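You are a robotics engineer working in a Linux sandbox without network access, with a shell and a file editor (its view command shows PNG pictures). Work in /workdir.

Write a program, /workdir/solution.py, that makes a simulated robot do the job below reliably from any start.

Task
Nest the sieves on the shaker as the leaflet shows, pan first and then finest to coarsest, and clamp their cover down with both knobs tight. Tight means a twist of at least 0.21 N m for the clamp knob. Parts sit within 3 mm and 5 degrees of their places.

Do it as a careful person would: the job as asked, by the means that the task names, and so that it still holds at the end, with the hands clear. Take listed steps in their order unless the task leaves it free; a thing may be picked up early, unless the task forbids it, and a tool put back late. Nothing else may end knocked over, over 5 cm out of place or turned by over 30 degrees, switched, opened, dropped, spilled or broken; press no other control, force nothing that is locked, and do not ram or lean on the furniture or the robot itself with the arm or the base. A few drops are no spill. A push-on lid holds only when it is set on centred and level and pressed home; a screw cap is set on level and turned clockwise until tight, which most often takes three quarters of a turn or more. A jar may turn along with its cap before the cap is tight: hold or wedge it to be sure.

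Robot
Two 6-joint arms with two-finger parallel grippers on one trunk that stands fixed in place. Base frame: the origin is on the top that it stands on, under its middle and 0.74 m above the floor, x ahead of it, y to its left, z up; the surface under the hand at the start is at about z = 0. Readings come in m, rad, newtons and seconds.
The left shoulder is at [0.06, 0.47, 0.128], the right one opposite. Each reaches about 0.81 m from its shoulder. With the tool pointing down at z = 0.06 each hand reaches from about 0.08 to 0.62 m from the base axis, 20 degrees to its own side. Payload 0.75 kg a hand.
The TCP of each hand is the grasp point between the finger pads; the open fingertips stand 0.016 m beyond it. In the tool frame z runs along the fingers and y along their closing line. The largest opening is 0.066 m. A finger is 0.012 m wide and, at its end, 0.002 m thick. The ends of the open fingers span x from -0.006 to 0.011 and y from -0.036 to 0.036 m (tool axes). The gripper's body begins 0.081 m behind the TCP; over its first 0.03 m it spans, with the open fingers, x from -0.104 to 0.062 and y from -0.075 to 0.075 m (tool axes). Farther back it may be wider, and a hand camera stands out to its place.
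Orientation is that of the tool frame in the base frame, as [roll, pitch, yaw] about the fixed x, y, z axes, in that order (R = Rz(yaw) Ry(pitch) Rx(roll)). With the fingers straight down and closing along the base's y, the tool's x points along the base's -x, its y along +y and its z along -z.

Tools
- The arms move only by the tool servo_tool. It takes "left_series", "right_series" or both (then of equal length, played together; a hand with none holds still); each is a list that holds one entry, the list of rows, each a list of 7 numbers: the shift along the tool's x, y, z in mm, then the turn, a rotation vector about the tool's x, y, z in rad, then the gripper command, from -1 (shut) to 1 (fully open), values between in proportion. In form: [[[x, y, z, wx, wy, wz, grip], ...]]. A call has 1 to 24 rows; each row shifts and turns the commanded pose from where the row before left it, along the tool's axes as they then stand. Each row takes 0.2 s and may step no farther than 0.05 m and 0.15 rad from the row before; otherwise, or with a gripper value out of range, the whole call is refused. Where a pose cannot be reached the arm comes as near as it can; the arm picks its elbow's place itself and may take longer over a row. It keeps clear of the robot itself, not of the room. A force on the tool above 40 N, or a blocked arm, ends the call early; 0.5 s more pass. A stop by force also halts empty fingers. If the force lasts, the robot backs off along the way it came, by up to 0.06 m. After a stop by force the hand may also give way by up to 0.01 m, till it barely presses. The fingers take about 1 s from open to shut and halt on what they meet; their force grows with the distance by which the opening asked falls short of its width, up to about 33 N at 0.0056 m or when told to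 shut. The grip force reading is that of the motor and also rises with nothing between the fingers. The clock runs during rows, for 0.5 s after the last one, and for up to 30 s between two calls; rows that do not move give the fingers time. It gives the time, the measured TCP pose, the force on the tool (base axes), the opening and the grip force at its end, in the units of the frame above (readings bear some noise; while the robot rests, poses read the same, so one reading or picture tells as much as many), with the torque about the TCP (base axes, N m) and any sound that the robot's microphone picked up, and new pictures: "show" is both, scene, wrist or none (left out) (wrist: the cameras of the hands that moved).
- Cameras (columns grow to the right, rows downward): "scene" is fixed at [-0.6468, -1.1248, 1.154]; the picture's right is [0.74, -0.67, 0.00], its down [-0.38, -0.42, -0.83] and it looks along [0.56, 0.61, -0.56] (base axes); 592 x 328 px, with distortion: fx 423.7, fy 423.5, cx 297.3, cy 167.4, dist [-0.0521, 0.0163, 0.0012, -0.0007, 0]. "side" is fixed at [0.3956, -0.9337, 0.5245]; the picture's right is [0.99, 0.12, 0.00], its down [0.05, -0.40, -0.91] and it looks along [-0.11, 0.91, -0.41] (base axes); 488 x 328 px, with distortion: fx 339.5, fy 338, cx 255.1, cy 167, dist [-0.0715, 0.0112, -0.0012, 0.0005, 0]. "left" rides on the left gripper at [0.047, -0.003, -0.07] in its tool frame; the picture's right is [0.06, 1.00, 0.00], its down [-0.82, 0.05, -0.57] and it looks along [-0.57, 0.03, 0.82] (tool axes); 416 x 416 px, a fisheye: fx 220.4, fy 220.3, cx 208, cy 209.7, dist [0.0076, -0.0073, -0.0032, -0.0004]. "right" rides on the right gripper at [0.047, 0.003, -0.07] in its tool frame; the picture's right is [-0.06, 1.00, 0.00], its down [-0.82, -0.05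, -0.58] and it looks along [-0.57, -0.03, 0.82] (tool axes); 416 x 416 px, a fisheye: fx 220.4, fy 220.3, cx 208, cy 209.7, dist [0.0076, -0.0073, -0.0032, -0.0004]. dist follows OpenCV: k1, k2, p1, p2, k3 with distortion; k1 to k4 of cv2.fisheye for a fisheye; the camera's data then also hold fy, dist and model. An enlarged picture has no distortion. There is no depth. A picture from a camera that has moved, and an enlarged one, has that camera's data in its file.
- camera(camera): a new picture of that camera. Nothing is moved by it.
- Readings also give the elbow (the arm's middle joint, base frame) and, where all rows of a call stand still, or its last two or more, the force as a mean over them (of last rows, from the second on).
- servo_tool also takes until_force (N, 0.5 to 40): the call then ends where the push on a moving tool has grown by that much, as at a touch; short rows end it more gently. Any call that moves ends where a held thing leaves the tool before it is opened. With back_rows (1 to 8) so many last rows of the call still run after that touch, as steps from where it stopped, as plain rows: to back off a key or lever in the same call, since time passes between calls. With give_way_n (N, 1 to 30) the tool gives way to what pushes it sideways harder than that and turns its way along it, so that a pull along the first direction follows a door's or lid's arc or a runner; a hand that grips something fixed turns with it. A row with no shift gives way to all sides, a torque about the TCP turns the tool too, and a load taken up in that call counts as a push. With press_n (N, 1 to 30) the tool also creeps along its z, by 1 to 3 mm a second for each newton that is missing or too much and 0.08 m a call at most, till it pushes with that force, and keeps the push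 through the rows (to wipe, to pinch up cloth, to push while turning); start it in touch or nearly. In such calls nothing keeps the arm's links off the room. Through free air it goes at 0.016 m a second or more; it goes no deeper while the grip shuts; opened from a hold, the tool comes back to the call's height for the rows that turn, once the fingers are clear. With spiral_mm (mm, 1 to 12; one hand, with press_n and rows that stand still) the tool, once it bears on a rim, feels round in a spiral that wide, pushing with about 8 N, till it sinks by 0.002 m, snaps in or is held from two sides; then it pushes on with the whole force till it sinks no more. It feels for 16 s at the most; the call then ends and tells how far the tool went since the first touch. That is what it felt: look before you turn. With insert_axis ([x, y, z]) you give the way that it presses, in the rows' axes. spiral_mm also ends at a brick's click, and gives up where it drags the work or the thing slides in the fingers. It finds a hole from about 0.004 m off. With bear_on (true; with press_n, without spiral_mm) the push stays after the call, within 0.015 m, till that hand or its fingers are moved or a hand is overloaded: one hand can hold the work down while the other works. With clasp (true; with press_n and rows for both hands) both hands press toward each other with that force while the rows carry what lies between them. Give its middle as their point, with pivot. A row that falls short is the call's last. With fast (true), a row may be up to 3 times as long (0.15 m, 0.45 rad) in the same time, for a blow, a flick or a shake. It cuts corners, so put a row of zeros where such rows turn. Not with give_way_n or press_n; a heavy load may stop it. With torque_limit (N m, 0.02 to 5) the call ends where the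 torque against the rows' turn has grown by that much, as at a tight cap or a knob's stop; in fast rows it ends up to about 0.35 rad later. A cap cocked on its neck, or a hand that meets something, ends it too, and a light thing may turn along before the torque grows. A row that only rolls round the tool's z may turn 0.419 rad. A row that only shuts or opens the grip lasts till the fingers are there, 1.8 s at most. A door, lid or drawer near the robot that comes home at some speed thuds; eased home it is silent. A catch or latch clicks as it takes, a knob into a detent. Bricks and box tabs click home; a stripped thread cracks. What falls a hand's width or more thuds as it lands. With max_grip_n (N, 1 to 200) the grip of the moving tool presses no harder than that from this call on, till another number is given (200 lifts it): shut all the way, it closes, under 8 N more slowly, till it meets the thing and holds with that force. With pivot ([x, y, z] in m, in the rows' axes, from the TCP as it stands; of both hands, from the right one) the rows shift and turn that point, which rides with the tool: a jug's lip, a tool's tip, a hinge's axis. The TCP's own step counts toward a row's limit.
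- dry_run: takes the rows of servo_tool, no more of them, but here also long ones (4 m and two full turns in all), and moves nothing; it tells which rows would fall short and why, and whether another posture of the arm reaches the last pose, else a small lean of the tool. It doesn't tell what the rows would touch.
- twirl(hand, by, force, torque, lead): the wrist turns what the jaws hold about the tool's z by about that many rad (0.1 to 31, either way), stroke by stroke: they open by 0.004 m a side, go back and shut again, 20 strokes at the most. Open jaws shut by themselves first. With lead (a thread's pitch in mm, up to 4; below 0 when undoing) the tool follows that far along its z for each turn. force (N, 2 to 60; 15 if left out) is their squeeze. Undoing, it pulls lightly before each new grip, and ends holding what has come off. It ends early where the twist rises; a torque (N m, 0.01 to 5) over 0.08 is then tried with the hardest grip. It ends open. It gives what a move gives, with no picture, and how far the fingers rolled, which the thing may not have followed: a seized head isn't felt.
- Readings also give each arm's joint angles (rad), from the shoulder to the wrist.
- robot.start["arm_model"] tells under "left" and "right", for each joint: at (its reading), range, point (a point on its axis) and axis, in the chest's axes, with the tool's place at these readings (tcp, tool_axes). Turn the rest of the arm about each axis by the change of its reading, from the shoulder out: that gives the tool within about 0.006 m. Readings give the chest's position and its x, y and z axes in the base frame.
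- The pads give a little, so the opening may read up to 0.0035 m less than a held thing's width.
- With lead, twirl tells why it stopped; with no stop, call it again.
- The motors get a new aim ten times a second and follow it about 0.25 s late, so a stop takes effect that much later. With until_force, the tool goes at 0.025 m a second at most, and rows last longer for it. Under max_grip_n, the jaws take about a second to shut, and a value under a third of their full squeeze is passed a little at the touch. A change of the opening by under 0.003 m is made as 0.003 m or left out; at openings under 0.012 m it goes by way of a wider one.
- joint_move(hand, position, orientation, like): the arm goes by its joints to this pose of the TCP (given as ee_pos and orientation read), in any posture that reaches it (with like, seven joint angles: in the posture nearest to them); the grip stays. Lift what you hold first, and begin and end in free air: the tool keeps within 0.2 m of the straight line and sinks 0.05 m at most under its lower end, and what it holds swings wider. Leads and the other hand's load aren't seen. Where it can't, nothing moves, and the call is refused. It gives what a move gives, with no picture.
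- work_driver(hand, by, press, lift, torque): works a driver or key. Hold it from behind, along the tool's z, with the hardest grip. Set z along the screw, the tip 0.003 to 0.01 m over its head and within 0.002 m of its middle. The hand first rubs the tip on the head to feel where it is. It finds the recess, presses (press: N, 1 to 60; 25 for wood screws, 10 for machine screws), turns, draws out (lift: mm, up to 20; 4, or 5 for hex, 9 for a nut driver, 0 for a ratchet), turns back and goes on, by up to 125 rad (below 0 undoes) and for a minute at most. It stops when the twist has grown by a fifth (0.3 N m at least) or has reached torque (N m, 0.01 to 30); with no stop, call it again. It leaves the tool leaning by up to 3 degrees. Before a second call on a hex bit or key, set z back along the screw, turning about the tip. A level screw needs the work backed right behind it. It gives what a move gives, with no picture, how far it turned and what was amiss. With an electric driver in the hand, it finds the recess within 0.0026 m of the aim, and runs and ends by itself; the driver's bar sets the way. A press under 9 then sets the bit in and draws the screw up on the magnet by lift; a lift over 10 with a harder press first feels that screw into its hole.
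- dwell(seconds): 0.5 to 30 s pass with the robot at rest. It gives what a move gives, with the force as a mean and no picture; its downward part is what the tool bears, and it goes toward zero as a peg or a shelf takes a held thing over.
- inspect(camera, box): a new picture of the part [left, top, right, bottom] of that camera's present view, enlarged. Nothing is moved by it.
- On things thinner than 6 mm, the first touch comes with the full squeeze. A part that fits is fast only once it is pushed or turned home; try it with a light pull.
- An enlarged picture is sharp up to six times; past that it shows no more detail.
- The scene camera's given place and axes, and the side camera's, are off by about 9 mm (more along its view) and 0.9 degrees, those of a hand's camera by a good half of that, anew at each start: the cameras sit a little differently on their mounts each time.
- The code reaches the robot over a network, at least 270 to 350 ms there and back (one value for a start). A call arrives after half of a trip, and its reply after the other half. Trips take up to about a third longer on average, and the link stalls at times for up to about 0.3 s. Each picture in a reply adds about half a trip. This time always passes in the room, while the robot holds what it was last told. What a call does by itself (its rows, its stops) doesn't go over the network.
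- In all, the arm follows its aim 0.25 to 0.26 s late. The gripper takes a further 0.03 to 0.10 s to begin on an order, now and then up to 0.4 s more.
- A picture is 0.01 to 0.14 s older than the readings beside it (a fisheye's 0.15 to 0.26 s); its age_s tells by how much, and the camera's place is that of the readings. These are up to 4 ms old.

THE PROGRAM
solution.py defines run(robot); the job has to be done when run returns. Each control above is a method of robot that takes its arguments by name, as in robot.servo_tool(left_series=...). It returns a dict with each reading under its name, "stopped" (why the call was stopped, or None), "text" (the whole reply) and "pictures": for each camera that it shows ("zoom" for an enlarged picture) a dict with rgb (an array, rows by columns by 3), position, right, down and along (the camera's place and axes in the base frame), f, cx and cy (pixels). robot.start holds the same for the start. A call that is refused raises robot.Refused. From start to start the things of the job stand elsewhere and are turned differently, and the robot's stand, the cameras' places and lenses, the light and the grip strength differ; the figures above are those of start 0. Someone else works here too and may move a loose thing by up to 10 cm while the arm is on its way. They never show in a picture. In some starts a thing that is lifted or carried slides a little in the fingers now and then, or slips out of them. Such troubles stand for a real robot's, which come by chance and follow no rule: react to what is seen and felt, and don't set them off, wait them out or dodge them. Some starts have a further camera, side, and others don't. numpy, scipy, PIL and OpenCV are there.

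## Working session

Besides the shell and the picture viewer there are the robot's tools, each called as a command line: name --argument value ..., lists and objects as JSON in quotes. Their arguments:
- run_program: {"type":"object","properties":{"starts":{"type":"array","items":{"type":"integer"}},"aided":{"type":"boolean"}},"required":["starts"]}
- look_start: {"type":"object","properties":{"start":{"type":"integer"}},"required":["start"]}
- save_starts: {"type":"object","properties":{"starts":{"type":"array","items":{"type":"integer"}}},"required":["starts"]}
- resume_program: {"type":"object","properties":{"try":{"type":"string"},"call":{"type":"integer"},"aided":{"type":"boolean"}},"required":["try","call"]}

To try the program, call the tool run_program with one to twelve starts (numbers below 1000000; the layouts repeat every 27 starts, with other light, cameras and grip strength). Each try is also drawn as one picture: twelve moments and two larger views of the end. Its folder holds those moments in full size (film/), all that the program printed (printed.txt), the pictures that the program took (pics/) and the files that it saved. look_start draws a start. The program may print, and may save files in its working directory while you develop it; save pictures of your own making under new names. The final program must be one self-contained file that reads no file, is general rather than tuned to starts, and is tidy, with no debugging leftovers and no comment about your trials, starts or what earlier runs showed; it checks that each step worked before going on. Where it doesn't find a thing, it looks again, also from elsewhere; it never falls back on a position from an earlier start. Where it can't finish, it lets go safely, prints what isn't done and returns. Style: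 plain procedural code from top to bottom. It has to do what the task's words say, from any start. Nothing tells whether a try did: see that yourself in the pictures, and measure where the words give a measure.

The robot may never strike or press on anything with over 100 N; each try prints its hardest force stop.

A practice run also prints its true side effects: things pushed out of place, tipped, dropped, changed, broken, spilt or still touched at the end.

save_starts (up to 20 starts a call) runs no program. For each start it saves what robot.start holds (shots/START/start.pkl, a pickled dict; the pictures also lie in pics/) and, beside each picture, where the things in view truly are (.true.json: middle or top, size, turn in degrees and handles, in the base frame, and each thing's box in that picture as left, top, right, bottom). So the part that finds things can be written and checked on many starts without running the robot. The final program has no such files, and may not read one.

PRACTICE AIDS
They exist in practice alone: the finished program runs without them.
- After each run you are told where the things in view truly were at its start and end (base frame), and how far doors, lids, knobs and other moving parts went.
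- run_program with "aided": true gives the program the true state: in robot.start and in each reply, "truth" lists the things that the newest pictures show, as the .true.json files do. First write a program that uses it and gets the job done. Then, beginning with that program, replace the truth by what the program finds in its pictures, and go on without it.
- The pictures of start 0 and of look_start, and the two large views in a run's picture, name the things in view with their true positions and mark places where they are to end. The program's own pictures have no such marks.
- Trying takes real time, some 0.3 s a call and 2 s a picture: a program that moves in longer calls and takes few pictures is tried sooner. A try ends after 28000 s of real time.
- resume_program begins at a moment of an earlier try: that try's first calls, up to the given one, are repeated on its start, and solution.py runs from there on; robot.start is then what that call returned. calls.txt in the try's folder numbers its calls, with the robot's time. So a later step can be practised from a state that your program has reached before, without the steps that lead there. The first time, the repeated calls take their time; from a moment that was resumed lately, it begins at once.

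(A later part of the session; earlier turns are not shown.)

```bash
cd /workdir && cat src/d_fit.py src/e_room.py
```

```text
# ---------------------------------------------------------------- fitting edges

PLAIN, COLOUR, DARK = 0, 1, 2
# Circular edges in mm: radius, height, what marks the edge, the way to the marked side (outward, upward),
# and the range in which it shows, as the cosine between the outward direction and the way to the camera.
CIRCLES = {
    "sieve": [(51.0, 30.0, PLAIN, (1, 0), -1, 0.03), (47.1, 26.6, COLOUR, (0, -1), -1, -0.08),
              (47.0, 29.0, PLAIN, (1, 0), 0.1, 1), (50.3, 26.7, COLOUR, (0, -1), 0.2, 1),
              (50.3, 11.9, COLOUR, (0, 1), 0.2, 1), (46.7, 11.5, COLOUR, (0, 1), -0.85, -0.15),
              (50.4, 7.0, PLAIN, (1, 0), 0.2, 1)],
    "pan": [(50.9, 30.1, PLAIN, (1, 0), -1, 0.03), (47.7, 30.3, PLAIN, (1, 0), 0.1, 1),
            (46.8, 29.2, PLAIN, (1, 0), -1, -0.1), (50.8, 8.1, PLAIN, (1, 0), 0.1, 1)],
    "cover": [(51.0, 8.8, PLAIN, (1, 0), -1, 0), (50.9, 5.1, PLAIN, (1, 0), 0.05, 1),
              (8.9, 9.4, DARK, (-1, 0), 0.1, 1), (8.8, 25.8, DARK, (-1, 0), -1, -0.05)],
    "knob": [(14.2, 8.0, DARK, (-1, 0), 0, 1), (14.3, 19.4, DARK, (-1, 0), -1, 0)],
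    "near knob": [(14.6, 7.7, DARK, (-1, 0), 0.2, 1), (12.9, 21.0, DARK, (-1, 0), -1, -0.2),
                  (4.2, 21.0, DARK, (-1, 0), -1, 1), (8.3, 0.0, PLAIN, (1, 0), 0.5, 1)],
    "shaker": [(54.0, 73.0, PLAIN, (1, 0), -1, 0), (47.0, 73.0, PLAIN, (1, 0), -1, 1),
               (54.0, 65.0, PLAIN, (1, 0), 0.2, 1)],
    "bar": [],
}
ROD_APART, ROD_RADIUS, ROD_TOP = 0.08, 0.004, 0.24
# Half length, half width, bottom and top.
SLABS = {"bar": (0.0957, 0.018, 0.0, 0.012), "shaker": (0.062, 0.094, 0.055, 0.065)}


def kind_of(name):
    return "sieve" if name in SIEVES else name.split()[0]


def outline(name, camera):
    """Edge points of a thing that show from a camera place, all in the thing's own axes.

    Each row holds the point, the edge's direction, the way to the marked side and the mark."""
    kind, rows = kind_of(name), []

    def add(points, tangents, toward, mark):
        rows.append(np.hstack([points, np.broadcast_to(tangents, points.shape), np.broadcast_to(toward, points.shape),
                               np.full((len(points), 1), mark)]))

    def circle(radius, middle, mark, toward, low, high):
        a = np.linspace(0, 2 * np.pi, 60 if radius > 0.02 else 30, endpoint=False)
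        out = np.stack([np.cos(a), np.sin(a), 0 * a], 1)
        facing = (unit(camera - middle - out * radius) * out).sum(1)
        out = out[(facing >= low) & (facing <= high)]
        add(middle + out * radius, np.cross(UP, out), out * toward[0] + UP * toward[1], mark)

    for radius, z, *rest in CIRCLES["near knob" if kind == "knob" and np.linalg.norm(camera) < 0.125 else kind]:
        circle(radius / 1000, UP * z / 1000, *rest)
    if kind in SLABS:
        *half, bottom, top = SLABS[kind]
        for axis, sign in ((0, 1), (0, -1), (1, 1), (1, -1)):
            out, length = np.eye(3)[axis] * sign, half[1 - axis]
            edge = out * half[axis] + np.outer(np.linspace(-0.9, 0.9, int(length * 200) + 5) * length, np.cross(UP, out))
            near = camera @ out > half[axis]
            add(edge + UP * top, np.cross(UP, out), -out, PLAIN if near or kind == "shaker" else COLOUR)
            if near and kind == "bar":
                add(edge + UP * bottom, np.cross(UP, out), UP, COLOUR)
    if kind == "bar":
        for x, radius in ((-ROD_APART, 0.0047), (0, 0.0113), (ROD_APART, 0.0047)):
            circle(radius, np.array([x, 0, 0.012]), PLAIN, (1, 0), -1, 1)
    if kind == "shaker":
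        for y in (-ROD_APART, ROD_APART):
            foot = np.array([0, y, 0])
            for side in np.outer((1, -1), unit(np.cross(UP, camera - foot))):
                add(foot + side * ROD_RADIUS + np.outer(np.linspace(0.08, ROD_TOP - 0.006, 20), UP), UP, side, PLAIN)
    return np.vstack(rows)


def measure(view, place, axes, thing, window):
    """Compare a thing's outline with the edges within about window pixels of it in a view.

    Gives the outline's points, each one's pixel motion per metre, how far off the edge lies,
    how clear that edge is, and whether the point is in sight."""
    rows = outline(thing["name"], thing["R"].T @ (place - thing["p"]))
    points, to_camera = rows[:, :3] @ thing["R"].T + thing["p"], thing["R"].T @ axes
    c = (points - place) @ axes
    pixels = lens(view, c)
    motion = np.stack([(lens(view, c + step) - pixels) / 1e-5 for step in np.eye(3) * 1e-5], 2)
    tangent = unit((motion @ (rows[:, 3:6] @ to_camera)[..., None])[..., 0])
    normal = tangent[:, ::-1] * [-1, 1]
    slope = (normal[:, None] @ motion)[:, 0]
    sign = np.where((slope * (rows[:, 6:9] @ to_camera)).sum(1) < 0, -1, 1)[:, None]
    normal, slope = normal * sign, slope * sign @ axes.T
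    steps = np.arange(-np.ceil(2 * window) - 1, np.ceil(2 * window) + 1.1, 0.5)
    line = pixels[:, None] + normal[:, None] * steps[:, None]
    F = sum(sample(view["F"], line + tangent[:, None] * k) for k in (-1.2, 0, 1.2)) / 3
    change, mark = F[:, 2:] - F[:, :-2], rows[:, 9:]
    a, b, _ = HUE.get(thing["name"], (0, 0, 0))
    strength = np.where(mark == PLAIN, np.linalg.norm(change, axis=2),
                        np.where(mark == DARK, -change[..., 0], 1.5 * change[..., 1:] @ [a, b])).clip(0)
    before, at, after, steps = strength[:, :-2], strength[:, 1:-1], strength[:, 2:], steps[2:-2]
    merit = ((at >= before) & (at > after)) * np.sqrt(at) * np.exp(-0.5 * (steps / window) ** 2)
    best = np.arange(len(rows)), merit.argmax(1)
    before, at, after = before[best], at[best], after[best]
    off = steps[best[1]] + 0.25 * np.clip((before - after) / np.minimum(before - 2 * at + after, -1e-9), -1, 1)
    in_sight = (sample(view["open"], pixels[None])[0] > 0.99) & (c[:, 2] > 0.01)
    return points, slope, off, at ** 2 / (at ** 2 + 0.03 ** 2) * (merit[best] > 0) * in_sight, in_sight


def shows(view, place, axes, thing):
    c = (thing["p"] + 0.02 * UP - place) @ axes
    far = np.linalg.norm(c)
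    return c[2] > 0 and far < 0.6 and np.abs(lens(view, c) - view["cx"]).max() < view["cx"] + view["f"] * 0.12 / far


def window_for(view, window):
    return window if view["wide"] else max(window * view["f"] / 315, 1.2)


def weigh(view, off, clear, window):
    return clear / (1 + (off / window) ** 2) ** 2 * 0.3 * min(1, 600 / view["f"])


ON_TABLE = np.array([0.02, 0.02, 1e-6, 1e-6, 1e-6, 0.3])


def calibrate(views, things, errors, windows):
    """Fit both arms' errors, and the places of things standing on the table, to the edges in the views."""
    size = 24 + 6 * len(things)
    spread = np.concatenate([ERROR_SPREAD, ERROR_SPREAD, np.tile(ON_TABLE, len(things))])
    for window in windows:
        H, g = np.diag(spread ** -2.0), np.zeros(size)
        g[:24] = -np.concatenate([errors[h] for h in HANDS]) / spread[:24] ** 2
        for view in views:
            x, first, wide = errors[view["hand"]], 12 * HANDS.index(view["hand"]), window_for(view, window)
            place, axes = eye(view, x)
            moved = [eye(view, x + step) for step in np.eye(12) * 1e-6]
            effect = np.array([[*(p - place), *rotvec(A @ axes.T)] for p, A in moved]).T / 1e-6
            for k, thing in enumerate(things):
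                if shows(view, place, axes, thing):
                    points, slope, off, clear, _ = measure(view, place, axes, thing, wide)
                    J = np.zeros((len(off), size))
                    J[:, first:first + 12] = -np.hstack([slope, np.cross(points - place, slope)]) @ effect
                    J[:, 24 + 6 * k:30 + 6 * k] = np.hstack([slope, np.cross(points - thing["p"], slope)])
                    weighted = J.T * weigh(view, off, clear, wide)
                    H, g = H + weighted @ J, g + weighted @ off
        step = np.linalg.solve(H, g)
        for k, hand in enumerate(HANDS):
            errors[hand] = errors[hand] + step[12 * k:12 * k + 12]
        for thing, move in zip(things, step[24:].reshape(-1, 6)):
            thing.update(p=thing["p"] + move[:3], R=rot(move[3:]) @ thing["R"])


def fit(views, errors, guess, windows, spread=ON_TABLE):
    """Fit one thing's pose to the views. spread tells how far shift and turn may be off the guess.

    The result also tells how many outline points were in sight and which share of them lay on an edge."""
    thing, moved = dict(guess), np.zeros(6)
    eyes = [(view, *eye(view, errors[view["hand"]])) for view in views]
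    for window in windows:
        H, g, hits, count = np.diag(spread ** -2.0), -moved / spread ** 2, 0, 0
        for view, place, axes in eyes:
            if shows(view, place, axes, thing):
                wide = window_for(view, window)
                points, slope, off, clear, in_sight = measure(view, place, axes, thing, wide)
                J = np.hstack([slope, np.cross(points - thing["p"], slope)])
                weighted = J.T * weigh(view, off, clear, wide)
                H, g = H + weighted @ J, g + weighted @ off
                hits, count = hits + clear @ np.exp(-0.5 * (off / (0.7 * wide)) ** 2), count + in_sight.sum()
        step = np.linalg.solve(H, g)
        moved += step
        thing.update(p=thing["p"] + step[:3], R=rot(step[3:]) @ thing["R"], match=hits / (count + 5), count=count)
    return thing


def refit(views, errors, guess, spread, starts=10):
    """The best of several fits that begin at the guess and round it."""
    steps = np.random.default_rng(0).normal(size=(starts, 6)) * spread * (np.arange(starts) > 0)[:, None]
    middle = guess["R"] @ UP * 0.015
    tries = [fit(views[:1], errors, dict(guess, p=guess["p"] + step[:3] + middle - rot(step[3:]) @ middle,
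                                         R=rot(step[3:]) @ guess["R"]), [9, 6, 4, 3, 2], spread) for step in steps]
    return fit(views, errors, max(tries, key=lambda t: t["match"]), [3, 2, 2, 1.7], spread)


def hidden_by(view, errors, thing):
    """A copy of a view in which the part that a thing covers does not count."""
    place, axes = eye(view, errors[view["hand"]])
    points = outline(thing["name"], thing["R"].T @ (place - thing["p"]))[:, :3]
    points = np.vstack([points, points * [0.92, 0.92, 0]]) @ thing["R"].T + thing["p"]
    hull = cv2.convexHull(lens(view, (points - place) @ axes).clip(-2000, 2000).astype(np.int32))
    return dict(view, open=cv2.erode(cv2.fillConvexPoly(view["open"].copy(), hull, 0), np.ones((7, 7), np.uint8)))


def unmasked(view):
    """A copy of a view in which dark things that touch the fingers count."""
    return dict(view, open=np.pad(np.ones_like(view["open"][4:-4, 4:-4]), 4))


def search(views, errors, name, free):
    """The best match for a thing on the table, among the cells marked free."""
    kind = name if name in SIEVES else kind_of(name)
    layers = [overhead(view, errors[view["hand"]], CHART_HEIGHT.get(kind, 0.019)) for view in views]
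    found = []
    for spot, value in peaks(chart(layers, kind) * free, 3):
        turns = {"bar": np.arange(0, np.pi, 0.1), "shaker": np.arange(-0.7, 0.71, 0.05)}.get(kind, [0])
        tries = [fit(views, errors, dict(name=name, p=spot, R=rz(a)), [2.5]) for a in turns]
        thing = fit(views, errors, max(tries, key=lambda t: t["match"]), [3, 2.5, 2, 1.5, 1.2, 1.2])
        found.append(dict(thing, likeness=value))
    return max(found, key=lambda t: t["match"] * max(t["likeness"], 0) ** 0.5)


def uncovered(things):
    """The cells of the table that none of these things stands on."""
    free = np.ones(GRID.shape[:2], bool)
    for thing in things:
        local = np.abs((GRID - thing["p"]) @ thing["R"])
        if thing["name"] in SLABS:
            half = (0.1, 0.022) if thing["name"] == "bar" else (0.08, 0.11)
            free &= (local[..., :2] > half).any(2)
        else:
            free &= np.hypot(local[..., 0], local[..., 1]) > (0.025 if kind_of(thing["name"]) == "knob" else 0.06)
    return free


# ---------------------------------------------------------------- keeping clear

OPEN = 0.066
PARKED = np.array([0.0, -0.4, 1.75, 0, 1.6, 0])
# Spheres that cover the hand, in mm: x, y, z in the tool frame and radius. A finger's y counts from its pad.
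FINGER = np.array([(2, 2, 10, 7), (2, 5, -2, 9), (2, 9, -17, 13), (2, 15, -40, 18), (0, 20, -65, 22)]) / 1000
PALM = np.array([(0, y, -103, 30) for y in (-55, -28, 0, 28, 55)]
                + [(50, 0, -78, 22), (30, 0, -100, 20), (-45, 0, -110, 35), (-80, 0, -105, 28), (-60, 0, -150, 35),
                   (0, 0, -150, 38), (0, 0, -200, 42)]) / 1000
# Upright blocks that cover each thing, in mm: x, y, half length, half width, rounding, top.
BLOCKS = {"sieve": [(0, 0, 0, 0, 51, 30)], "pan": [(0, 0, 0, 0, 51, 30)], "knob": [(0, 0, 0, 0, 15, 21)],
          "cover": [(0, 0, 0, 0, 51, 9), (0, 0, 0, 0, 9, 29)], "bar": [(0, 0, 96, 18, 0, 12)],
          "shaker": [(0, 0, 82, 112, 0, 55), (0, 0, 62, 94, 0, 65), (0, 0, 0, 0, 54, 73),
                     (0, 80, 0, 0, 4, 240), (0, -80, 0, 0, 4, 240)]}


def load_spheres(name):
    """Spheres that cover a carried thing, in its own axes."""
    a = np.arange(16) * np.pi / 8
    if name == "bar":
        return np.array([(x, y, 0.006, 0.009) for x in np.linspace(-0.088, 0.088, 12) for y in (-0.01, 0.01)])
    if kind_of(name) == "knob":
        return np.array([(0, 0, 0.012, 0.015)])
    return np.stack([0.043 * np.cos(a), 0.043 * np.sin(a), 0 * a + 0.009, 0 * a + 0.009], 1)


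def body(hand, q, opening, load=None):
    """Middles and radii of spheres that cover hand, load and forearm; the fingers' come first."""
    finger = FINGER + [0, opening / 2, 0, 0]
    spheres = [finger, finger * [1, -1, 1, 1], PALM]
    if load:
        own = load_spheres(load["name"])
        spheres.append(np.hstack([own[:, :3] @ load["R"].T + load["p"], own[:, 3:]]))
    spheres = np.vstack(spheres)
    elbow, wrist, R = chain(hand, q)
    middles = (wrist + R[..., 2] * HAND)[..., None, :] + spheres[:, :3] @ np.swapaxes(R, -1, -2)
    arm = elbow[..., None, :] + (wrist - elbow)[..., None, :] * np.linspace(0, 0.8, 5)[:, None]
    return np.concatenate([middles, arm], -2), np.append(spheres[:, 3], [0.055, 0.045, 0.045, 0.045, 0.045])


def obstacles(cell, skip=(), floor=0.0):
    """The room and the things in it as upright blocks: x, y, heading, half length, half width, rounding, top."""
    x, y, _ = cell.things["shaker"]["p"]
    blocks = [(0, 0, 0, 2, 2, 0, floor), (0, 0, 0, 0, 0, 0.055, 1), (x + 0.85, 0, 0, 0.5, 2, 0, 1), (0, y + 1.15, 0, 2, 0.5, 0, 1)]
    for shoulder in SHOULDER.values():
        blocks += [(*shoulder[:2], 0, 0, 0, 0.1, 0.26)]
    blocks += [(cell.leaflet[0] + 0.1 + 0.5 * z, cell.leaflet[1] + 0.25, 0, 0.1, 0.25, 0, z + 0.07) for z in (0, 0.07, 0.14, 0.2)]
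    for name, thing in cell.things.items():
        if name not in skip:
            for dx, dy, length, width, rounding, top in np.array(BLOCKS[kind_of(name)]) / 1000:
                middle = thing["p"] + thing["R"] @ [dx, dy, 0]
                blocks.append((*middle[:2], heading(thing["R"][:, 0]), length, width, rounding, thing["p"][2] + top))
    return np.array(blocks)


def distance(blocks, points):
    """Distance from each point to the nearest block; below zero inside it."""
    x, y, turn, length, width, rounding, top = blocks.T
    dx, dy, above = points[..., :1] - x, points[..., 1:2] - y, points[..., 2:] - top
    a = np.abs(dx * np.cos(turn) + dy * np.sin(turn)) - length
    b = np.abs(dy * np.cos(turn) - dx * np.sin(turn)) - width
    beside = np.hypot(a.clip(0), b.clip(0)) + np.maximum(a, b).clip(None, 0) - rounding
    return (np.hypot(beside.clip(0), above.clip(0)) + np.maximum(beside, above).clip(None, 0)).min(-1)


def other(hand):
    return HANDS[1 - HANDS.index(hand)]


def joints(cell, hand):
    """The true joint angles."""
    return cell.arm[hand].q + cell.errors[hand][:6]


def clearance(cell, hand, q, opening, load=None, grasping=None):
    """The free gap round the arm at these true joint angles; below zero also where a joint is out of range.

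    On its way the arm keeps above the height of the loose things; grasping a thing, its fingertips may go low."""
    middles, radii = body(hand, q, opening, load)
    if grasping:
        middles[..., [0, 1, 5, 6], 2] += 0.02
    gaps = distance(obstacles(cell, [grasping], 0 if grasping else 0.03), middles) - radii
    theirs, their_radii = body(other(hand), mirrored(other(hand), PARKED), OPEN)
    apart = np.linalg.norm(middles[..., None, :] - theirs[::2], axis=-1) - radii[:, None] - their_radii[::2] - 0.04
    return np.where(slack(hand, q - cell.errors[hand][:6]) < -0.06, -1, np.minimum(gaps.min(-1), apart.min((-1, -2))))


def between(a, b, step):
    return np.linspace(a, b, int(np.ceil(np.abs(b - a).max() / step)) + 1)


def route(ends, samples, to_joints, gap, toll):
    """The cheapest chain of free straight legs from one end to the other by way of some samples, as joint angles."""
    wanted = min(0.015, gap(to_joints(ends)).min() - 0.002)
    if wanted < -0.5:
        raise Trouble("out of reach")
    nodes = np.vstack([ends, samples[gap(to_joints(samples)) > 0.025][:250]])
    cost = np.linalg.norm(nodes[:, None] - nodes, axis=2) * (toll(nodes)[:, None] + toll(nodes)) + 0.03
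    legs = {}
    for _ in range(1500):
        total, previous = dijkstra(cost, indices=1, return_predecessors=True)
        if not np.isfinite(total[0]):
            break
        order = [0]
        while order[-1] != 1:
            order.append(previous[order[-1]])
        for i, j in zip(order, order[1:]):
            if (i, j) not in legs:
                states = between(nodes[i], nodes[j], 0.006)
                q = to_joints(states)
                away = np.linalg.norm(states[:, None] - ends, axis=2).min(1)
                needed = np.minimum(wanted + 0.15 * away, 0.015)
                legs[i, j] = q
                if (gap(q) < needed).any() or np.abs(np.diff(q, axis=0)).max(initial=0) > 0.15:
                    cost[i, j] = cost[j, i] = np.inf
                    break
        else:
            return [legs[pair] for pair in zip(order, order[1:])]
    raise Trouble("no free path")


JOINT_REACH = np.array([0.5, 0.5, 0.4, 0.2, 0.2, 0.12])


def free_route(cell, hand, goal, opening):
    """A path for the empty hand."""
    ends = np.array([joints(cell, hand), goal])
    samples = ends[0] + cell.random.random((900, 1)) * (ends[1] - ends[0])
    samples += cell.random.normal(size=(900, 6)) * [0.3, 0.25, 0.3, 0.4, 0.35, 0.4] + [0, -0.15, 0, 0, 0, 0]
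    return route(ends * JOINT_REACH, samples * JOINT_REACH, lambda s: s / JOINT_REACH,
                 lambda q: clearance(cell, hand, q, opening), lambda s: np.ones(len(s)))


def level_route(cell, hand, p, R):
    """A low path on which the load stays level, to this tool pose."""
    arm = cell.arm[hand]
    here, turned = forward(hand, joints(cell, hand))
    change = inverse(hand, p, R) - joints(cell, hand)
    turn = change[0] - change[5] + wrap(heading(R[:, 1]) - heading(turned[:, 1]) - change[0] + change[5])
    ends = np.array([[*here, 0], [*p, 0.1 * turn]])
    samples = ends[0] + cell.random.random((1500, 1)) * (ends[1] - ends[0])
    samples += cell.random.normal(size=(1500, 4)) * [0.09, 0.09, 0.06, 0.04]
    return route(ends, samples, lambda s: inverse(hand, s[:, :3], rz(s[:, 3] / 0.1 - turn) @ R),
                 lambda q: clearance(cell, hand, q, arm.opening, arm.load), lambda s: 0.3 + 6 * s[:, 2].clip(0))
```

```bash
cd /workdir && cat src/f_move.py
```

```text
# ---------------------------------------------------------------- moving

def note(cell, reply):
    """Keep the readings of a reply."""
    for hand, arm in cell.arm.items():
        if hand + "_joint angles" in reply:
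            arm.q = inverse(hand, *read_pose(reply, hand))
            arm.width = reply[hand + "_gripper_width"]
            arm.force, arm.torque = np.array(reply[hand + "_force"]), np.array(reply[hand + "_wrist_torque"])
    return reply


def tool(cell, hand):
    """The true pose of the tool."""
    return forward(hand, joints(cell, hand))


def friction(q):
    """By how much each joint's aim must lead it: a share for its weight, and one toward the way it moves."""
    weight = 0.021 * np.sin(q[1] + BEND) + 0.01 * np.sin(q[1] + q[2])
    return (np.array([0, -weight, -0.0095, 0, -0.003, 0]),
            np.array([0.004, 0.0065 + 0.28 * abs(weight), 0.0095, 0.004, 0.004, 0.005]))


def shorten(hand, first, aims):
    """Split the steps between aims that would be too long for one row."""
    out = []
    for a, b in zip([first, *aims], aims):
        (p0, R0), (p1, R1) = forward(hand, a), forward(hand, b)
        count = int(max(np.linalg.norm(p1 - p0) / 0.046, np.linalg.norm(rotvec(R1 @ R0.T)) / 0.138)) + 1
        out.extend(np.linspace(a, b, count + 1)[1:])
    return out


def send(cell, hand, aims, **options):
    """Run the arm through these aims, given as joint readings. Tells whether it ran them all.

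    A new opening of the fingers gets a row of its own first. A stop is trouble unless an option asked for it."""
    arm, rows = cell.arm[hand], []
    aims = [arm.aim] * (arm.opening != arm.sent) + shorten(hand, arm.aim, aims)
    p0, R0 = forward(hand, arm.aim)
    for p, R in zip(*forward(hand, np.array(aims))):
        rows.append([*(R0.T @ (p - p0) * 1000).tolist(), *rotvec(R0.T @ R).tolist(), 2 * arm.opening / OPEN - 1])
        p0, R0 = p, R
    arm.sent = arm.opening
    for first in range(0, len(rows), 24):
        reply = note(cell, cell.robot.servo_tool(**{hand + "_series": [rows[first:first + 24]]}, **options))
        if reply["stopped"] or any("out of reach" in key for key in reply):
            arm.aim, arm.lost = arm.q, True
            if not options:
                raise Trouble(f"the {hand} arm was stopped: {reply['stopped']}")
            return False
    arm.aim = aims[-1]
    return True


def jump(cell, hand, q):
    """Go by the joints to these readings, which also makes the aim known again."""
    arm, (p, R) = cell.arm[hand], forward(hand, q)
    arm.side = np.sign(q - arm.q) * (np.abs(q - arm.q) > 0.04)
    orientation = Rotation.from_matrix(R).as_euler("xyz")
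    note(cell, cell.robot.joint_move(hand=hand, position=p.tolist(), orientation=orientation.tolist()))
    arm.aim, arm.lost = q, False


def follow(cell, hand, legs, step=0.028, trim=0.0, **options):
    """Follow legs of true joint angles in rows of this length, leading each joint by its friction.

    Up to trim of the error that the joints now show is made up for as well."""
    arm, aims = cell.arm[hand], []
    if arm.lost:
        jump(cell, hand, arm.q + friction(arm.q)[0])
        trim = 0.0
    last, (lead, band) = arm.q, friction(arm.q)
    bias = (arm.aim - arm.q - lead - band * arm.side).clip(-trim, trim)
    for leg in legs:
        p, R = forward(hand, leg)
        turned = Rotation.from_matrix(R[1:] @ np.swapaxes(R[:-1], 1, 2)).magnitude() if len(leg) > 1 else []
        rows = np.cumsum([0, *np.maximum(np.linalg.norm(np.diff(p, axis=0), axis=1), np.multiply(turned, 0.28)) / step])
        for at in np.linspace(0, rows[-1], max(int(np.ceil(rows[-1])), 1) + 1)[1:]:
            q = np.array([np.interp(at, rows, column) for column in leg.T]) - cell.errors[hand][:6]
            moves = np.abs(q - last) > 0.002
            arm.side, last = np.where(moves, np.sign(q - last), arm.side), np.where(moves, q, last)
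            lead, band = friction(q)
            aims.append(q + lead + band * arm.side + bias)
    return send(cell, hand, aims, **options)


def line(cell, hand, p, R, step=0.015, trim=0.015):
    """Move the tool straight to a pose."""
    p0, R0 = tool(cell, hand)
    share = np.linspace(0, 1, 25)[:, None]
    turns = Rotation.from_rotvec(share * rotvec(R @ R0.T)).as_matrix()
    leg = inverse(hand, p0 + share * (p - p0), turns @ R0)
    if slack(hand, leg[-1] - cell.errors[hand][:6]) < -0.1:
        raise Trouble("out of reach")
    follow(cell, hand, [leg], step, trim)


def rise(cell, hand, height, step=0.008):
    """Move the tool straight up, as far as the arm's reach allows."""
    p, R = tool(cell, hand)
    tops = p + np.linspace(0, height, 11)[:, None] * UP
    within = slack(hand, inverse(hand, tops, R) - cell.errors[hand][:6]) > -0.03
    if within.any():
        line(cell, hand, tops[within][-1], R, step, 0.0)


def settle(cell, hand, p, R, points, within, height=0.002, lean=0.025, tries=6):
    """Work off the last error of the tool's pose, with the small joints where they can do it.

    within bounds the level error of these points of the tool frame, height their mean height and lean the turn."""
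    arm, goal = cell.arm[hand], p + points @ R.T

    def miss(q):
        at, turned = forward(hand, q)
        off = goal - at - points @ turned.T
        return np.concatenate([off[:, :2].ravel() / within / len(off) ** 0.5, [off[:, 2].mean() / height],
                               rotvec(R @ turned.T) / lean])

    def size(error):
        return max(np.linalg.norm(error[:-4]), abs(error[-4]), np.linalg.norm(error[-3:]))

    for _ in range(tries):
        q = joints(cell, hand)
        error = miss(q)
        DEBUG.setdefault("settle", []).append(float(round(size(error), 1)))
        if size(error) < 1:
            return
        J = np.stack([error - miss(q + step) for step in np.eye(6) * 1e-6], 1) / 1e-6
        for used in ([3, 4, 5], [2, 3, 4, 5], [0, 3, 4, 5], [0, 2, 3, 4, 5], [1, 2, 3, 4, 5], [0, 1, 2, 3, 4, 5]):
            change = np.zeros(6)
            change[used] = np.linalg.solve(J[:, used].T @ J[:, used] + 300 * np.eye(len(used)), J[:, used].T @ error)
            if size(error - J @ change) < 0.8:
                break
        side = np.where(np.abs(change) > 0.001, np.sign(change), arm.side)
        aim = arm.aim + 0.8 * change.clip(-0.03, 0.03) * (side * change > 0) + 0.6 * friction(q)[1] * (side - arm.side)
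        arm.side = side
        send(cell, hand, [aim] * 3)


def set_opening(cell, hand, opening):
    arm = cell.arm[hand]
    arm.opening = opening
    send(cell, hand, [arm.aim])


def travel(cell, hand, goal):
    """Take the empty hand to these true joint angles. Only one arm is out at a time."""
    park(cell, other(hand))
    arm = cell.arm[hand]
    arm.parked = False
    follow(cell, hand, free_route(cell, hand, goal, OPEN))


def park(cell, hand):
    arm = cell.arm[hand]
    if not arm.parked:
        follow(cell, hand, free_route(cell, hand, mirrored(hand, PARKED), OPEN))
        arm.parked = True


# ---------------------------------------------------------------- looking

def snapshot(cell, hand):
    """A picture from a hand's camera, once the arm has come to rest."""
    note(cell, cell.robot.dwell(seconds=0.5))
    view = make_view(hand, cell.mount[hand], cell.robot.camera(camera=hand)["pictures"][hand])
    return develop(view, cell.tint[hand]) if hand in cell.tint else view


def close_up(cell, view, point, radius):
    """An enlarged picture of a point that the present wide view shows."""
    place, axes = eye(view, cell.errors[view["hand"]])
    half = int(np.clip(view["f"] * radius / np.linalg.norm(point - place), 35, 150))
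    u, v = np.clip(lens(view, (point - place) @ axes), half + 1, len(view["rgb"]) - half - 2).astype(int).tolist()
    picture = cell.robot.inspect(camera=view["hand"], box=[u - half, v - half, u + half, v + half])["pictures"]["zoom"]
    return develop(make_view(view["hand"], view["mount"], picture), cell.tint[view["hand"]])


def viewpoints(cell, hand, point, count, far, low, skip=()):
    """Well spread, free postures from which a hand's camera sees a point: up to that far, from above that angle."""
    (offset, _), random, drawn = cell.mount[hand], cell.random.uniform, 3000
    toward = leaning(random(-np.pi, np.pi, drawn), np.pi / 2 - random(low, low + 1.1, drawn).clip(None, 1.5))
    places = point - toward[..., 2] * random(far - 0.09, far, (drawn, 1))
    R = toward @ rz(random(-1.2, 1.2, drawn)) @ ry(random(-0.05, 0.25, drawn))
    q = inverse(hand, places - R @ offset, R)
    usable = (slack(hand, q) > 0.1) & (q[:, 2] > 0.9)
    q, places = q[usable], places[usable]
    rays = places[:, None] + (point - places)[:, None] * np.linspace(0, 0.85, 20)[:, None]
    usable = (clearance(cell, hand, q, OPEN) > 0.03) & (distance(obstacles(cell, skip), rays).min(1) > 0.003)
    q, marks = q[usable], np.hstack([places, 0.06 * q])[usable]
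    chosen = [np.linalg.norm(q - joints(cell, hand), axis=1).argmin()] if len(q) else []
    while 0 < len(chosen) < count:
        chosen.append(np.linalg.norm(marks[:, None] - marks[chosen], axis=2).min(1).argmax())
    return q[chosen]


SURVEY = np.array([[-0.29, -0.44, 2.17, 0.57, 1.36, -1.02], [0.55, -0.06, 1.32, -0.28, 2.02, -1.19],
                   [0.68, 0.23, 1.02, 0.26, 1.47, -0.8], [1.19, -0.29, 1.7, -0.13, 1.95, 0.07],
                   [1.0, 0.0, 1.24, 0.35, 1.68, 1.17], [1.01, -0.27, 1.74, 0.27, 1.73, 1.33],
                   [0.59, -0.26, 1.63, 0.37, 1.88, 0.66], [0.3, 0.21, 0.97, 0.31, 2.08, 0.83]])
KNOBS = ("knob 1", "knob 2")
LOOSE = ("bar",) + SIEVES + ("cover", "pan") + KNOBS
LEAST_LIKENESS = {"bar": 0.45, "sieve": 0.07, "cover": 0.3, "pan": 0.45, "knob": 0.5, "shaker": 0.45}


def convincing(thing):
    return thing["match"] > 0.43 and thing["likeness"] > LEAST_LIKENESS[kind_of(thing["name"])]


def find_leaflet(views, errors, things):
    """The near right corner of the leaflet's foot: the paper is the largest patch that is bluer than the table."""
    blue = blend([overhead(v, errors[v["hand"]], 0.005) for v in views], lambda F: F[..., 2])
    beyond = GRID - things["shaker"]["p"]
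    paper = (blue > 0.07) & uncovered(things.values()) & (beyond[..., 0] > 0) & (np.abs(beyond[..., 1] - 0.3) < 0.3)
    paper = cv2.morphologyEx(paper.astype(np.uint8), cv2.MORPH_OPEN, np.ones((5, 5), np.uint8))
    labels = cv2.connectedComponents(paper)[1]
    patch = GRID[labels == np.bincount(labels.ravel(), minlength=2)[1:].argmax() + 1]
    if len(patch) < 500:
        raise Trouble("the leaflet was not found")
    x = np.percentile(patch[:, 0], 0.5)
    return np.array([x, patch[patch[:, 0] < x + 0.06, 1].min()]) - 0.005


def survey(cell):
    """Look the table over with both hands; find the things and the arms' errors."""
    views = []
    for hand in HANDS:
        taken = []
        for q in SURVEY:
            jump(cell, hand, mirrored(hand, q))
            taken.append(snapshot(cell, hand))
        jump(cell, hand, mirrored(hand, PARKED))
        cell.tint[hand] = table_tint(taken)
        views += [develop(view, cell.tint[hand]) for view in taken]
    cell.errors = rough_errors(views)
    for names, windows in ((LOOSE[:6], [4, 3, 2, 1.5]), (("shaker",) + LOOSE[6:], [2, 1.5, 1.2, 1])):
        for name in names:
            cell.things[name] = search(views, cell.errors, name, uncovered(cell.things.values()))
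        calibrate(views, list(cell.things.values()), cell.errors, windows)
    cell.leaflet = find_leaflet(views, cell.errors, cell.things)
    return views


def study_shaker(cell, views):
    """Look closely at the shaker from several sides, to know it and the arms' errors best where it counts."""
    shaker = cell.things["shaker"]
    for hand in HANDS:
        for q in viewpoints(cell, hand, shaker["p"] + 0.13 * UP, 3, 0.26, 0.1, ["shaker"]):
            travel(cell, hand, q)
            view = snapshot(cell, hand)
            views += [view, close_up(cell, view, shaker["p"] + 0.07 * UP, 0.065)]
    calibrate(views, list(cell.things.values()), cell.errors, [2, 1.5, 1.2, 1, 1, 1])
    for name in LOOSE:
        thing = fit(views, cell.errors, cell.things[name], [1.2])
        log("survey", name, thing["p"][:2], round(thing["likeness"], 2), round(thing["match"], 2))
        if not convincing(thing):
            forget(cell, name)


def forget(cell, name):
    """Note that a thing is no longer where it was thought to be."""
    cell.missing[name] = cell.things.pop(name)["p"] * [1, 1, 0]


def look_for(cell, name):
    """Find a thing on the table again: first round the place where it was last, then everywhere."""
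    spot, views = cell.missing[name], []
    hands = sorted(HANDS, key=lambda hand: np.linalg.norm(spot - SHOULDER[hand]))
    rounds = [(hand, viewpoints(cell, hand, spot + 0.02 * UP, 2, 0.33, 0.7), 0.17) for hand in hands]
    for hand in hands:
        postures = mirrored(hand, SURVEY)
        rounds.append((hand, postures[clearance(cell, hand, postures, OPEN) > 0.02], 1))
    for hand, postures, radius in rounds:
        for q in postures:
            travel(cell, hand, q)
            views.append(snapshot(cell, hand))
        if len(postures):
            free = uncovered(cell.things.values()) & (np.linalg.norm(GRID - spot, axis=2) < radius)
            thing = search(views, cell.errors, name, free)
            log("   look_for", name, thing["p"], round(thing["likeness"], 2), round(thing["match"], 2))
            keep(cell, views[-len(postures):][:2], [thing])
            if convincing(thing):
                cell.things[name] = thing
                del cell.missing[name]
                return
    raise Trouble(f"the {name} was not found")
```

```bash
cd /workdir && cat src/g_carry.py
```

```text
# ---------------------------------------------------------------- picking and carrying

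PAD = np.array([0.0025, 0, 0.009])
# Where the pads meet each thing, in its own axes, and how wide the fingers are opened for it.
RIM_GRIPS = [(0, 0.0487, 0.0235), (0, -0.0487, 0.0235)], 0.026
GRIPS = {"sieve": RIM_GRIPS, "pan": RIM_GRIPS, "cover": ([(0, 0, 0.021)], 0.04), "knob": ([(0, 0, 0.0145)], 0.05),
         "bar": ([(-0.03, 0, 0.011), (0, 0, 0.011), (0.03, 0, 0.011)], 0.056)}
TILTS = np.radians(np.arange(-45, 51, 5))
# How far a pose may be off its guess, as shift and turn.
NEARLY_THERE = np.array([0.004, 0.004, 0.001, 0.005, 0.005, 0.03])
UNSURE = np.array([0.003, 0.003, 0.003, 0.07, 0.07, 0.03])
SEEN = 0.42


def compose(a, b):
    """The pose b, given in the frame a, as seen from outside. Each may be one pose or many."""
    return a[0] + (a[1] @ b[0][..., None])[..., 0], a[1] @ b[1]


def invert(a):
    return -a[1].T @ a[0], a[1].T


def pose(thing):
    return thing["p"], thing["R"]


def lean(thing):
    return np.linalg.norm(thing["R"][:2, 2])


def holds(name):
    """Ways to hold a thing, as poses of the tool in the thing's axes, and a mark-down for the odd ones."""
    points = np.array(GRIPS[kind_of(name)][0])
    tilts = np.repeat(TILTS, len(points))
    R = leaning(0 * tilts, tilts)
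    return (np.tile(points, (len(TILTS), 1)) - R @ PAD, R), 1 - 0.45 * np.abs(tilts - 0.45)


def turned_holds(name, hold):
    """A hold, or many, in all the turns about the thing's upright axis that come to the same."""
    turns = rz(np.arange(0, 2 * np.pi, np.pi if name == "bar" else np.pi / 18))
    return compose((np.zeros(3), turns), (hold[0][..., None, :], hold[1][..., None, :, :]))


def ease(cell, hand, name, p, R, height):
    """How roomy and how well within reach these tool poses are, also when raised; zero where they won't do."""
    merit = np.full(p.shape[:-1], 0.03)
    for lifted in (height, 0):
        q = inverse(hand, p + lifted * UP, R)
        merit = np.minimum(merit, 0.1 * slack(hand, q - cell.errors[hand][:6]))
        live = merit > 0
        merit[live] = np.minimum(merit[live], clearance(cell, hand, q[live], GRIPS[kind_of(name)][1], grasping=name) - 0.002)
    return merit.clip(0) * (1 - 0.1 * (np.abs(q[..., 5]) - 1.2).clip(0) - 0.7 * (1.1 - q[..., 2]).clip(0, 1))


def access(cell, name, place):
    """The ease of each hold on a thing at this pose, by hand, hold and turn."""
    ways, liking = holds(name)
    p, R = compose(place, turned_holds(name, ways))
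    return np.array([ease(cell, hand, name, p, R, 0.04) for hand in HANDS]) * liking[:, None]


def link(a, b):
    """For each hand and hold, how well it serves at two places with this access."""
    a, b = a.max(2), b.max(2)
    return np.minimum(a, b) * (1 + 10 * (a + b))


def free_spots(cell, name, count):
    """Poses on the open table, within the arms' reach, where a thing can be set down."""
    spots = cell.random.uniform([0.12, -0.5, 0.004], [0.55, 0.5, 0.004], (1500, 3))
    size = {"bar": 0.1, "knob": 0.03}.get(kind_of(name), 0.055)
    room = distance(obstacles(cell, [name])[1:], spots) - size
    spots = spots[room > min(0.04, np.percentile(room, 90))][:count] * [1, 1, 0]
    return [(spot, rz(cell.random.uniform(0, np.pi))) for spot in spots]


def plan(cell, name, goal):
    """The hand and hold with which to take a thing, and a stop on the table if no hold serves all the way."""
    here, there = access(cell, name, pose(cell.things[name])), access(cell, name, goal)
    merits, stop = link(here, there), None
    best = 1.6 * merits.max()
    if merits.max() < 0.008:
        for spot in free_spots(cell, name, 60 if name == "bar" else 25):
            between_them = access(cell, name, spot)
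            first = link(here, between_them)
            merit = min(first.max(), link(between_them, there).max()) + 0.01 * link(between_them, there).max()
            if merit > best:
                best, merits, stop = merit, first, spot
    if merits.max() <= 0:
        raise Trouble(f"the {name} is out of reach")
    k, way = np.unravel_index(merits.argmax(), merits.shape)
    p, R = turned_holds(name, holds(name)[0])
    turn = here[k, way].argmax()
    log(name, HANDS[k], "merit %.4f" % merits.max(), "tilt", np.degrees(np.arcsin(holds(name)[0][1][way][0, 2])).round(), "stop", stop and stop[0], "call", cell.robot.n)
    return HANDS[k], (p[way, turn], R[way, turn]), stop


def check_place(cell, hand, name):
    """Measure where a thing stands, from the hand above it."""
    view, thing = snapshot(cell, hand), cell.things[name]
    seen = refit([view], cell.errors, thing, UNSURE if thing["p"][2] > 0.005 else NEARLY_THERE)
    log("   hover", name, ((seen["p"] - thing["p"]) * 1e3).round(1), round(seen["match"], 2), seen["count"])
    keep(cell, [view], [seen])
    if seen["match"] < SEEN:
        forget(cell, name)
        raise Trouble(f"the {name} is not where it was")
    cell.things[name] = seen


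def load_pose(cell, hand):
    """The load as a thing in the room."""
    load = cell.arm[hand].load
    p, R = compose(tool(cell, hand), pose(load))
    return dict(load, p=p, R=R)


def measure_load(cell, hand):
    """Measure how the load sits in the fingers. Gives the view."""
    arm, view = cell.arm[hand], snapshot(cell, hand)
    guess, views = load_pose(cell, hand), [view]
    if guess["name"] in KNOBS:
        views = [unmasked(view), unmasked(close_up(cell, view, guess["p"] + 0.012 * UP, 0.024))]
    seen = refit(views, cell.errors, guess, UNSURE)
    if seen["match"] < SEEN + 0.1:
        seen = max(seen, refit(views, cell.errors, guess, 2.5 * UNSURE, 60), key=lambda t: t["match"])
    log("   load", ((seen["p"] - guess["p"]) * 1e3).round(1), "turn", np.degrees(rotvec(seen["R"] @ guess["R"].T)).round(1), round(seen["match"], 2), seen["count"], "width", arm.width)
    keep(cell, views, [seen])
    if seen["match"] < SEEN or arm.width < 0.0005:
        raise Trouble(f"the {guess['name']} is not seen in the fingers")
    p, R = compose(invert(tool(cell, hand)), pose(seen))
    arm.load = dict(name=seen["name"], p=p, R=R)
    return view


def pick(cell, hand, name, hold):
    arm = cell.arm[hand]
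    p, R = compose(pose(cell.things[name]), hold)
    arm.opening = OPEN
    travel(cell, hand, inverse(hand, p + 0.04 * UP, R))
    check_place(cell, hand, name)
    p, R = compose(pose(cell.things[name]), hold)
    arm.opening = GRIPS[kind_of(name)][1]
    line(cell, hand, p + 0.022 * UP, R, 0.01)
    settle(cell, hand, p + 0.022 * UP, R, PAD[None], 0.002, 0.003)
    line(cell, hand, p, R, 0.006)
    settle(cell, hand, p, R, PAD[None], 0.0015, 0.0015, tries=4)
    set_opening(cell, hand, 0)
    p, R = compose(invert(tool(cell, hand)), pose(cell.things.pop(name)))
    arm.load = dict(name=name, p=p, R=R)
    rise(cell, hand, 0.04)
    measure_load(cell, hand)


def holding_at(cell, hand, p, R):
    """The tool pose that brings the load to this pose."""
    return compose((p, R), invert(pose(cell.arm[hand].load)))


def carry(cell, hand, goal, height):
    """Carry the load to this height above a pose, or a turn of it that comes to the same. Gives the pose taken."""
    load = cell.arm[hand].load
    p, R = compose(goal, turned_holds(load["name"], invert(pose(load))))
    merits = ease(cell, hand, load["name"], p, R, height)
    best = merits.argmax()
    if merits[best] <= 0:
        raise Trouble(f"the {load['name']} cannot be set there as it is held")
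    follow(cell, hand, level_route(cell, hand, p[best] + height * UP, R[best]), 0.02)
    return compose((p[best], R[best]), pose(load))


def lower_to(cell, hand, p, R, step, within=None, **bounds):
    """Bring the load straight to a pose, to within so much if that is given."""
    line(cell, hand, *holding_at(cell, hand, p, R), step)
    if within:
        load = cell.arm[hand].load
        ends = np.outer((1, -1), load["R"][:, 0]) * (ROD_APART if load["name"] == "bar" else 0)
        settle(cell, hand, *holding_at(cell, hand, p, R), load["p"] + ends, within, **bounds)


def release(cell, hand):
    """Let go of the load where it is, and lift the fingers clear."""
    arm, thing = cell.arm[hand], load_pose(cell, hand)
    arm.load, cell.things[thing["name"]] = None, thing
    set_opening(cell, hand, GRIPS[kind_of(thing["name"])][1])
    rise(cell, hand, 0.038)
    arm.opening = OPEN


def set_down(cell, hand, spot):
    """Set the load on the table."""
    name = cell.arm[hand].load["name"]
    p, R = carry(cell, hand, spot, 0.04)
    measure_load(cell, hand)
    lower_to(cell, hand, p + 0.01 * UP, R, 0.008)
    lower_to(cell, hand, p - 0.002 * UP, R, 0.003)
    release(cell, hand)
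    cell.things[name].update(p=cell.things[name]["p"] * [1, 1, 0], R=R)


def recover(cell):
    """After trouble, get the hand that is out empty and clear."""
    for hand, arm in cell.arm.items():
        if arm.parked:
            continue
        note(cell, cell.robot.dwell(seconds=1.0))
        if arm.load and arm.width < 0.0005:
            name = arm.load["name"]
            cell.things[name], arm.load = load_pose(cell, hand), None
            forget(cell, name)
        if arm.load:
            rise(cell, hand, 0.03)
            load = arm.load
            spots = free_spots(cell, load["name"], 150)
            ways = turned_holds(load["name"], invert(pose(load)))
            merits = [min(ease(cell, hand, load["name"], *compose(spot, ways), 0.04).max(), 0.015)
                      - 0.01 * np.linalg.norm(spot[0] - tool(cell, hand)[0]) for spot in spots]
            set_down(cell, hand, spots[np.argmax(merits)])
        else:
            set_opening(cell, hand, max(arm.opening, min(arm.width + 0.02, OPEN)))
            rise(cell, hand, 0.04)
            arm.opening = OPEN


def bring(cell, name, goal, seat):
    """Take a thing to its goal. seat does the last part and tells whether the thing then sits right."""
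    reason = "it did not sit right"
    for _ in range(9):
        try:
            if reason and cell.shaken:
                cell.shaken = False
                recover(cell)
            if name in cell.missing:
                look_for(cell, name)
            hand, hold, stop = plan(cell, name, goal)
            pick(cell, hand, name, hold)
            if stop:
                set_down(cell, hand, stop)
            elif seat(cell, hand, goal):
                return
        except Trouble as trouble:
            log("TROUBLE", trouble, "call", cell.robot.n)
            reason, cell.shaken = str(trouble), True
    raise Trouble(reason)
```

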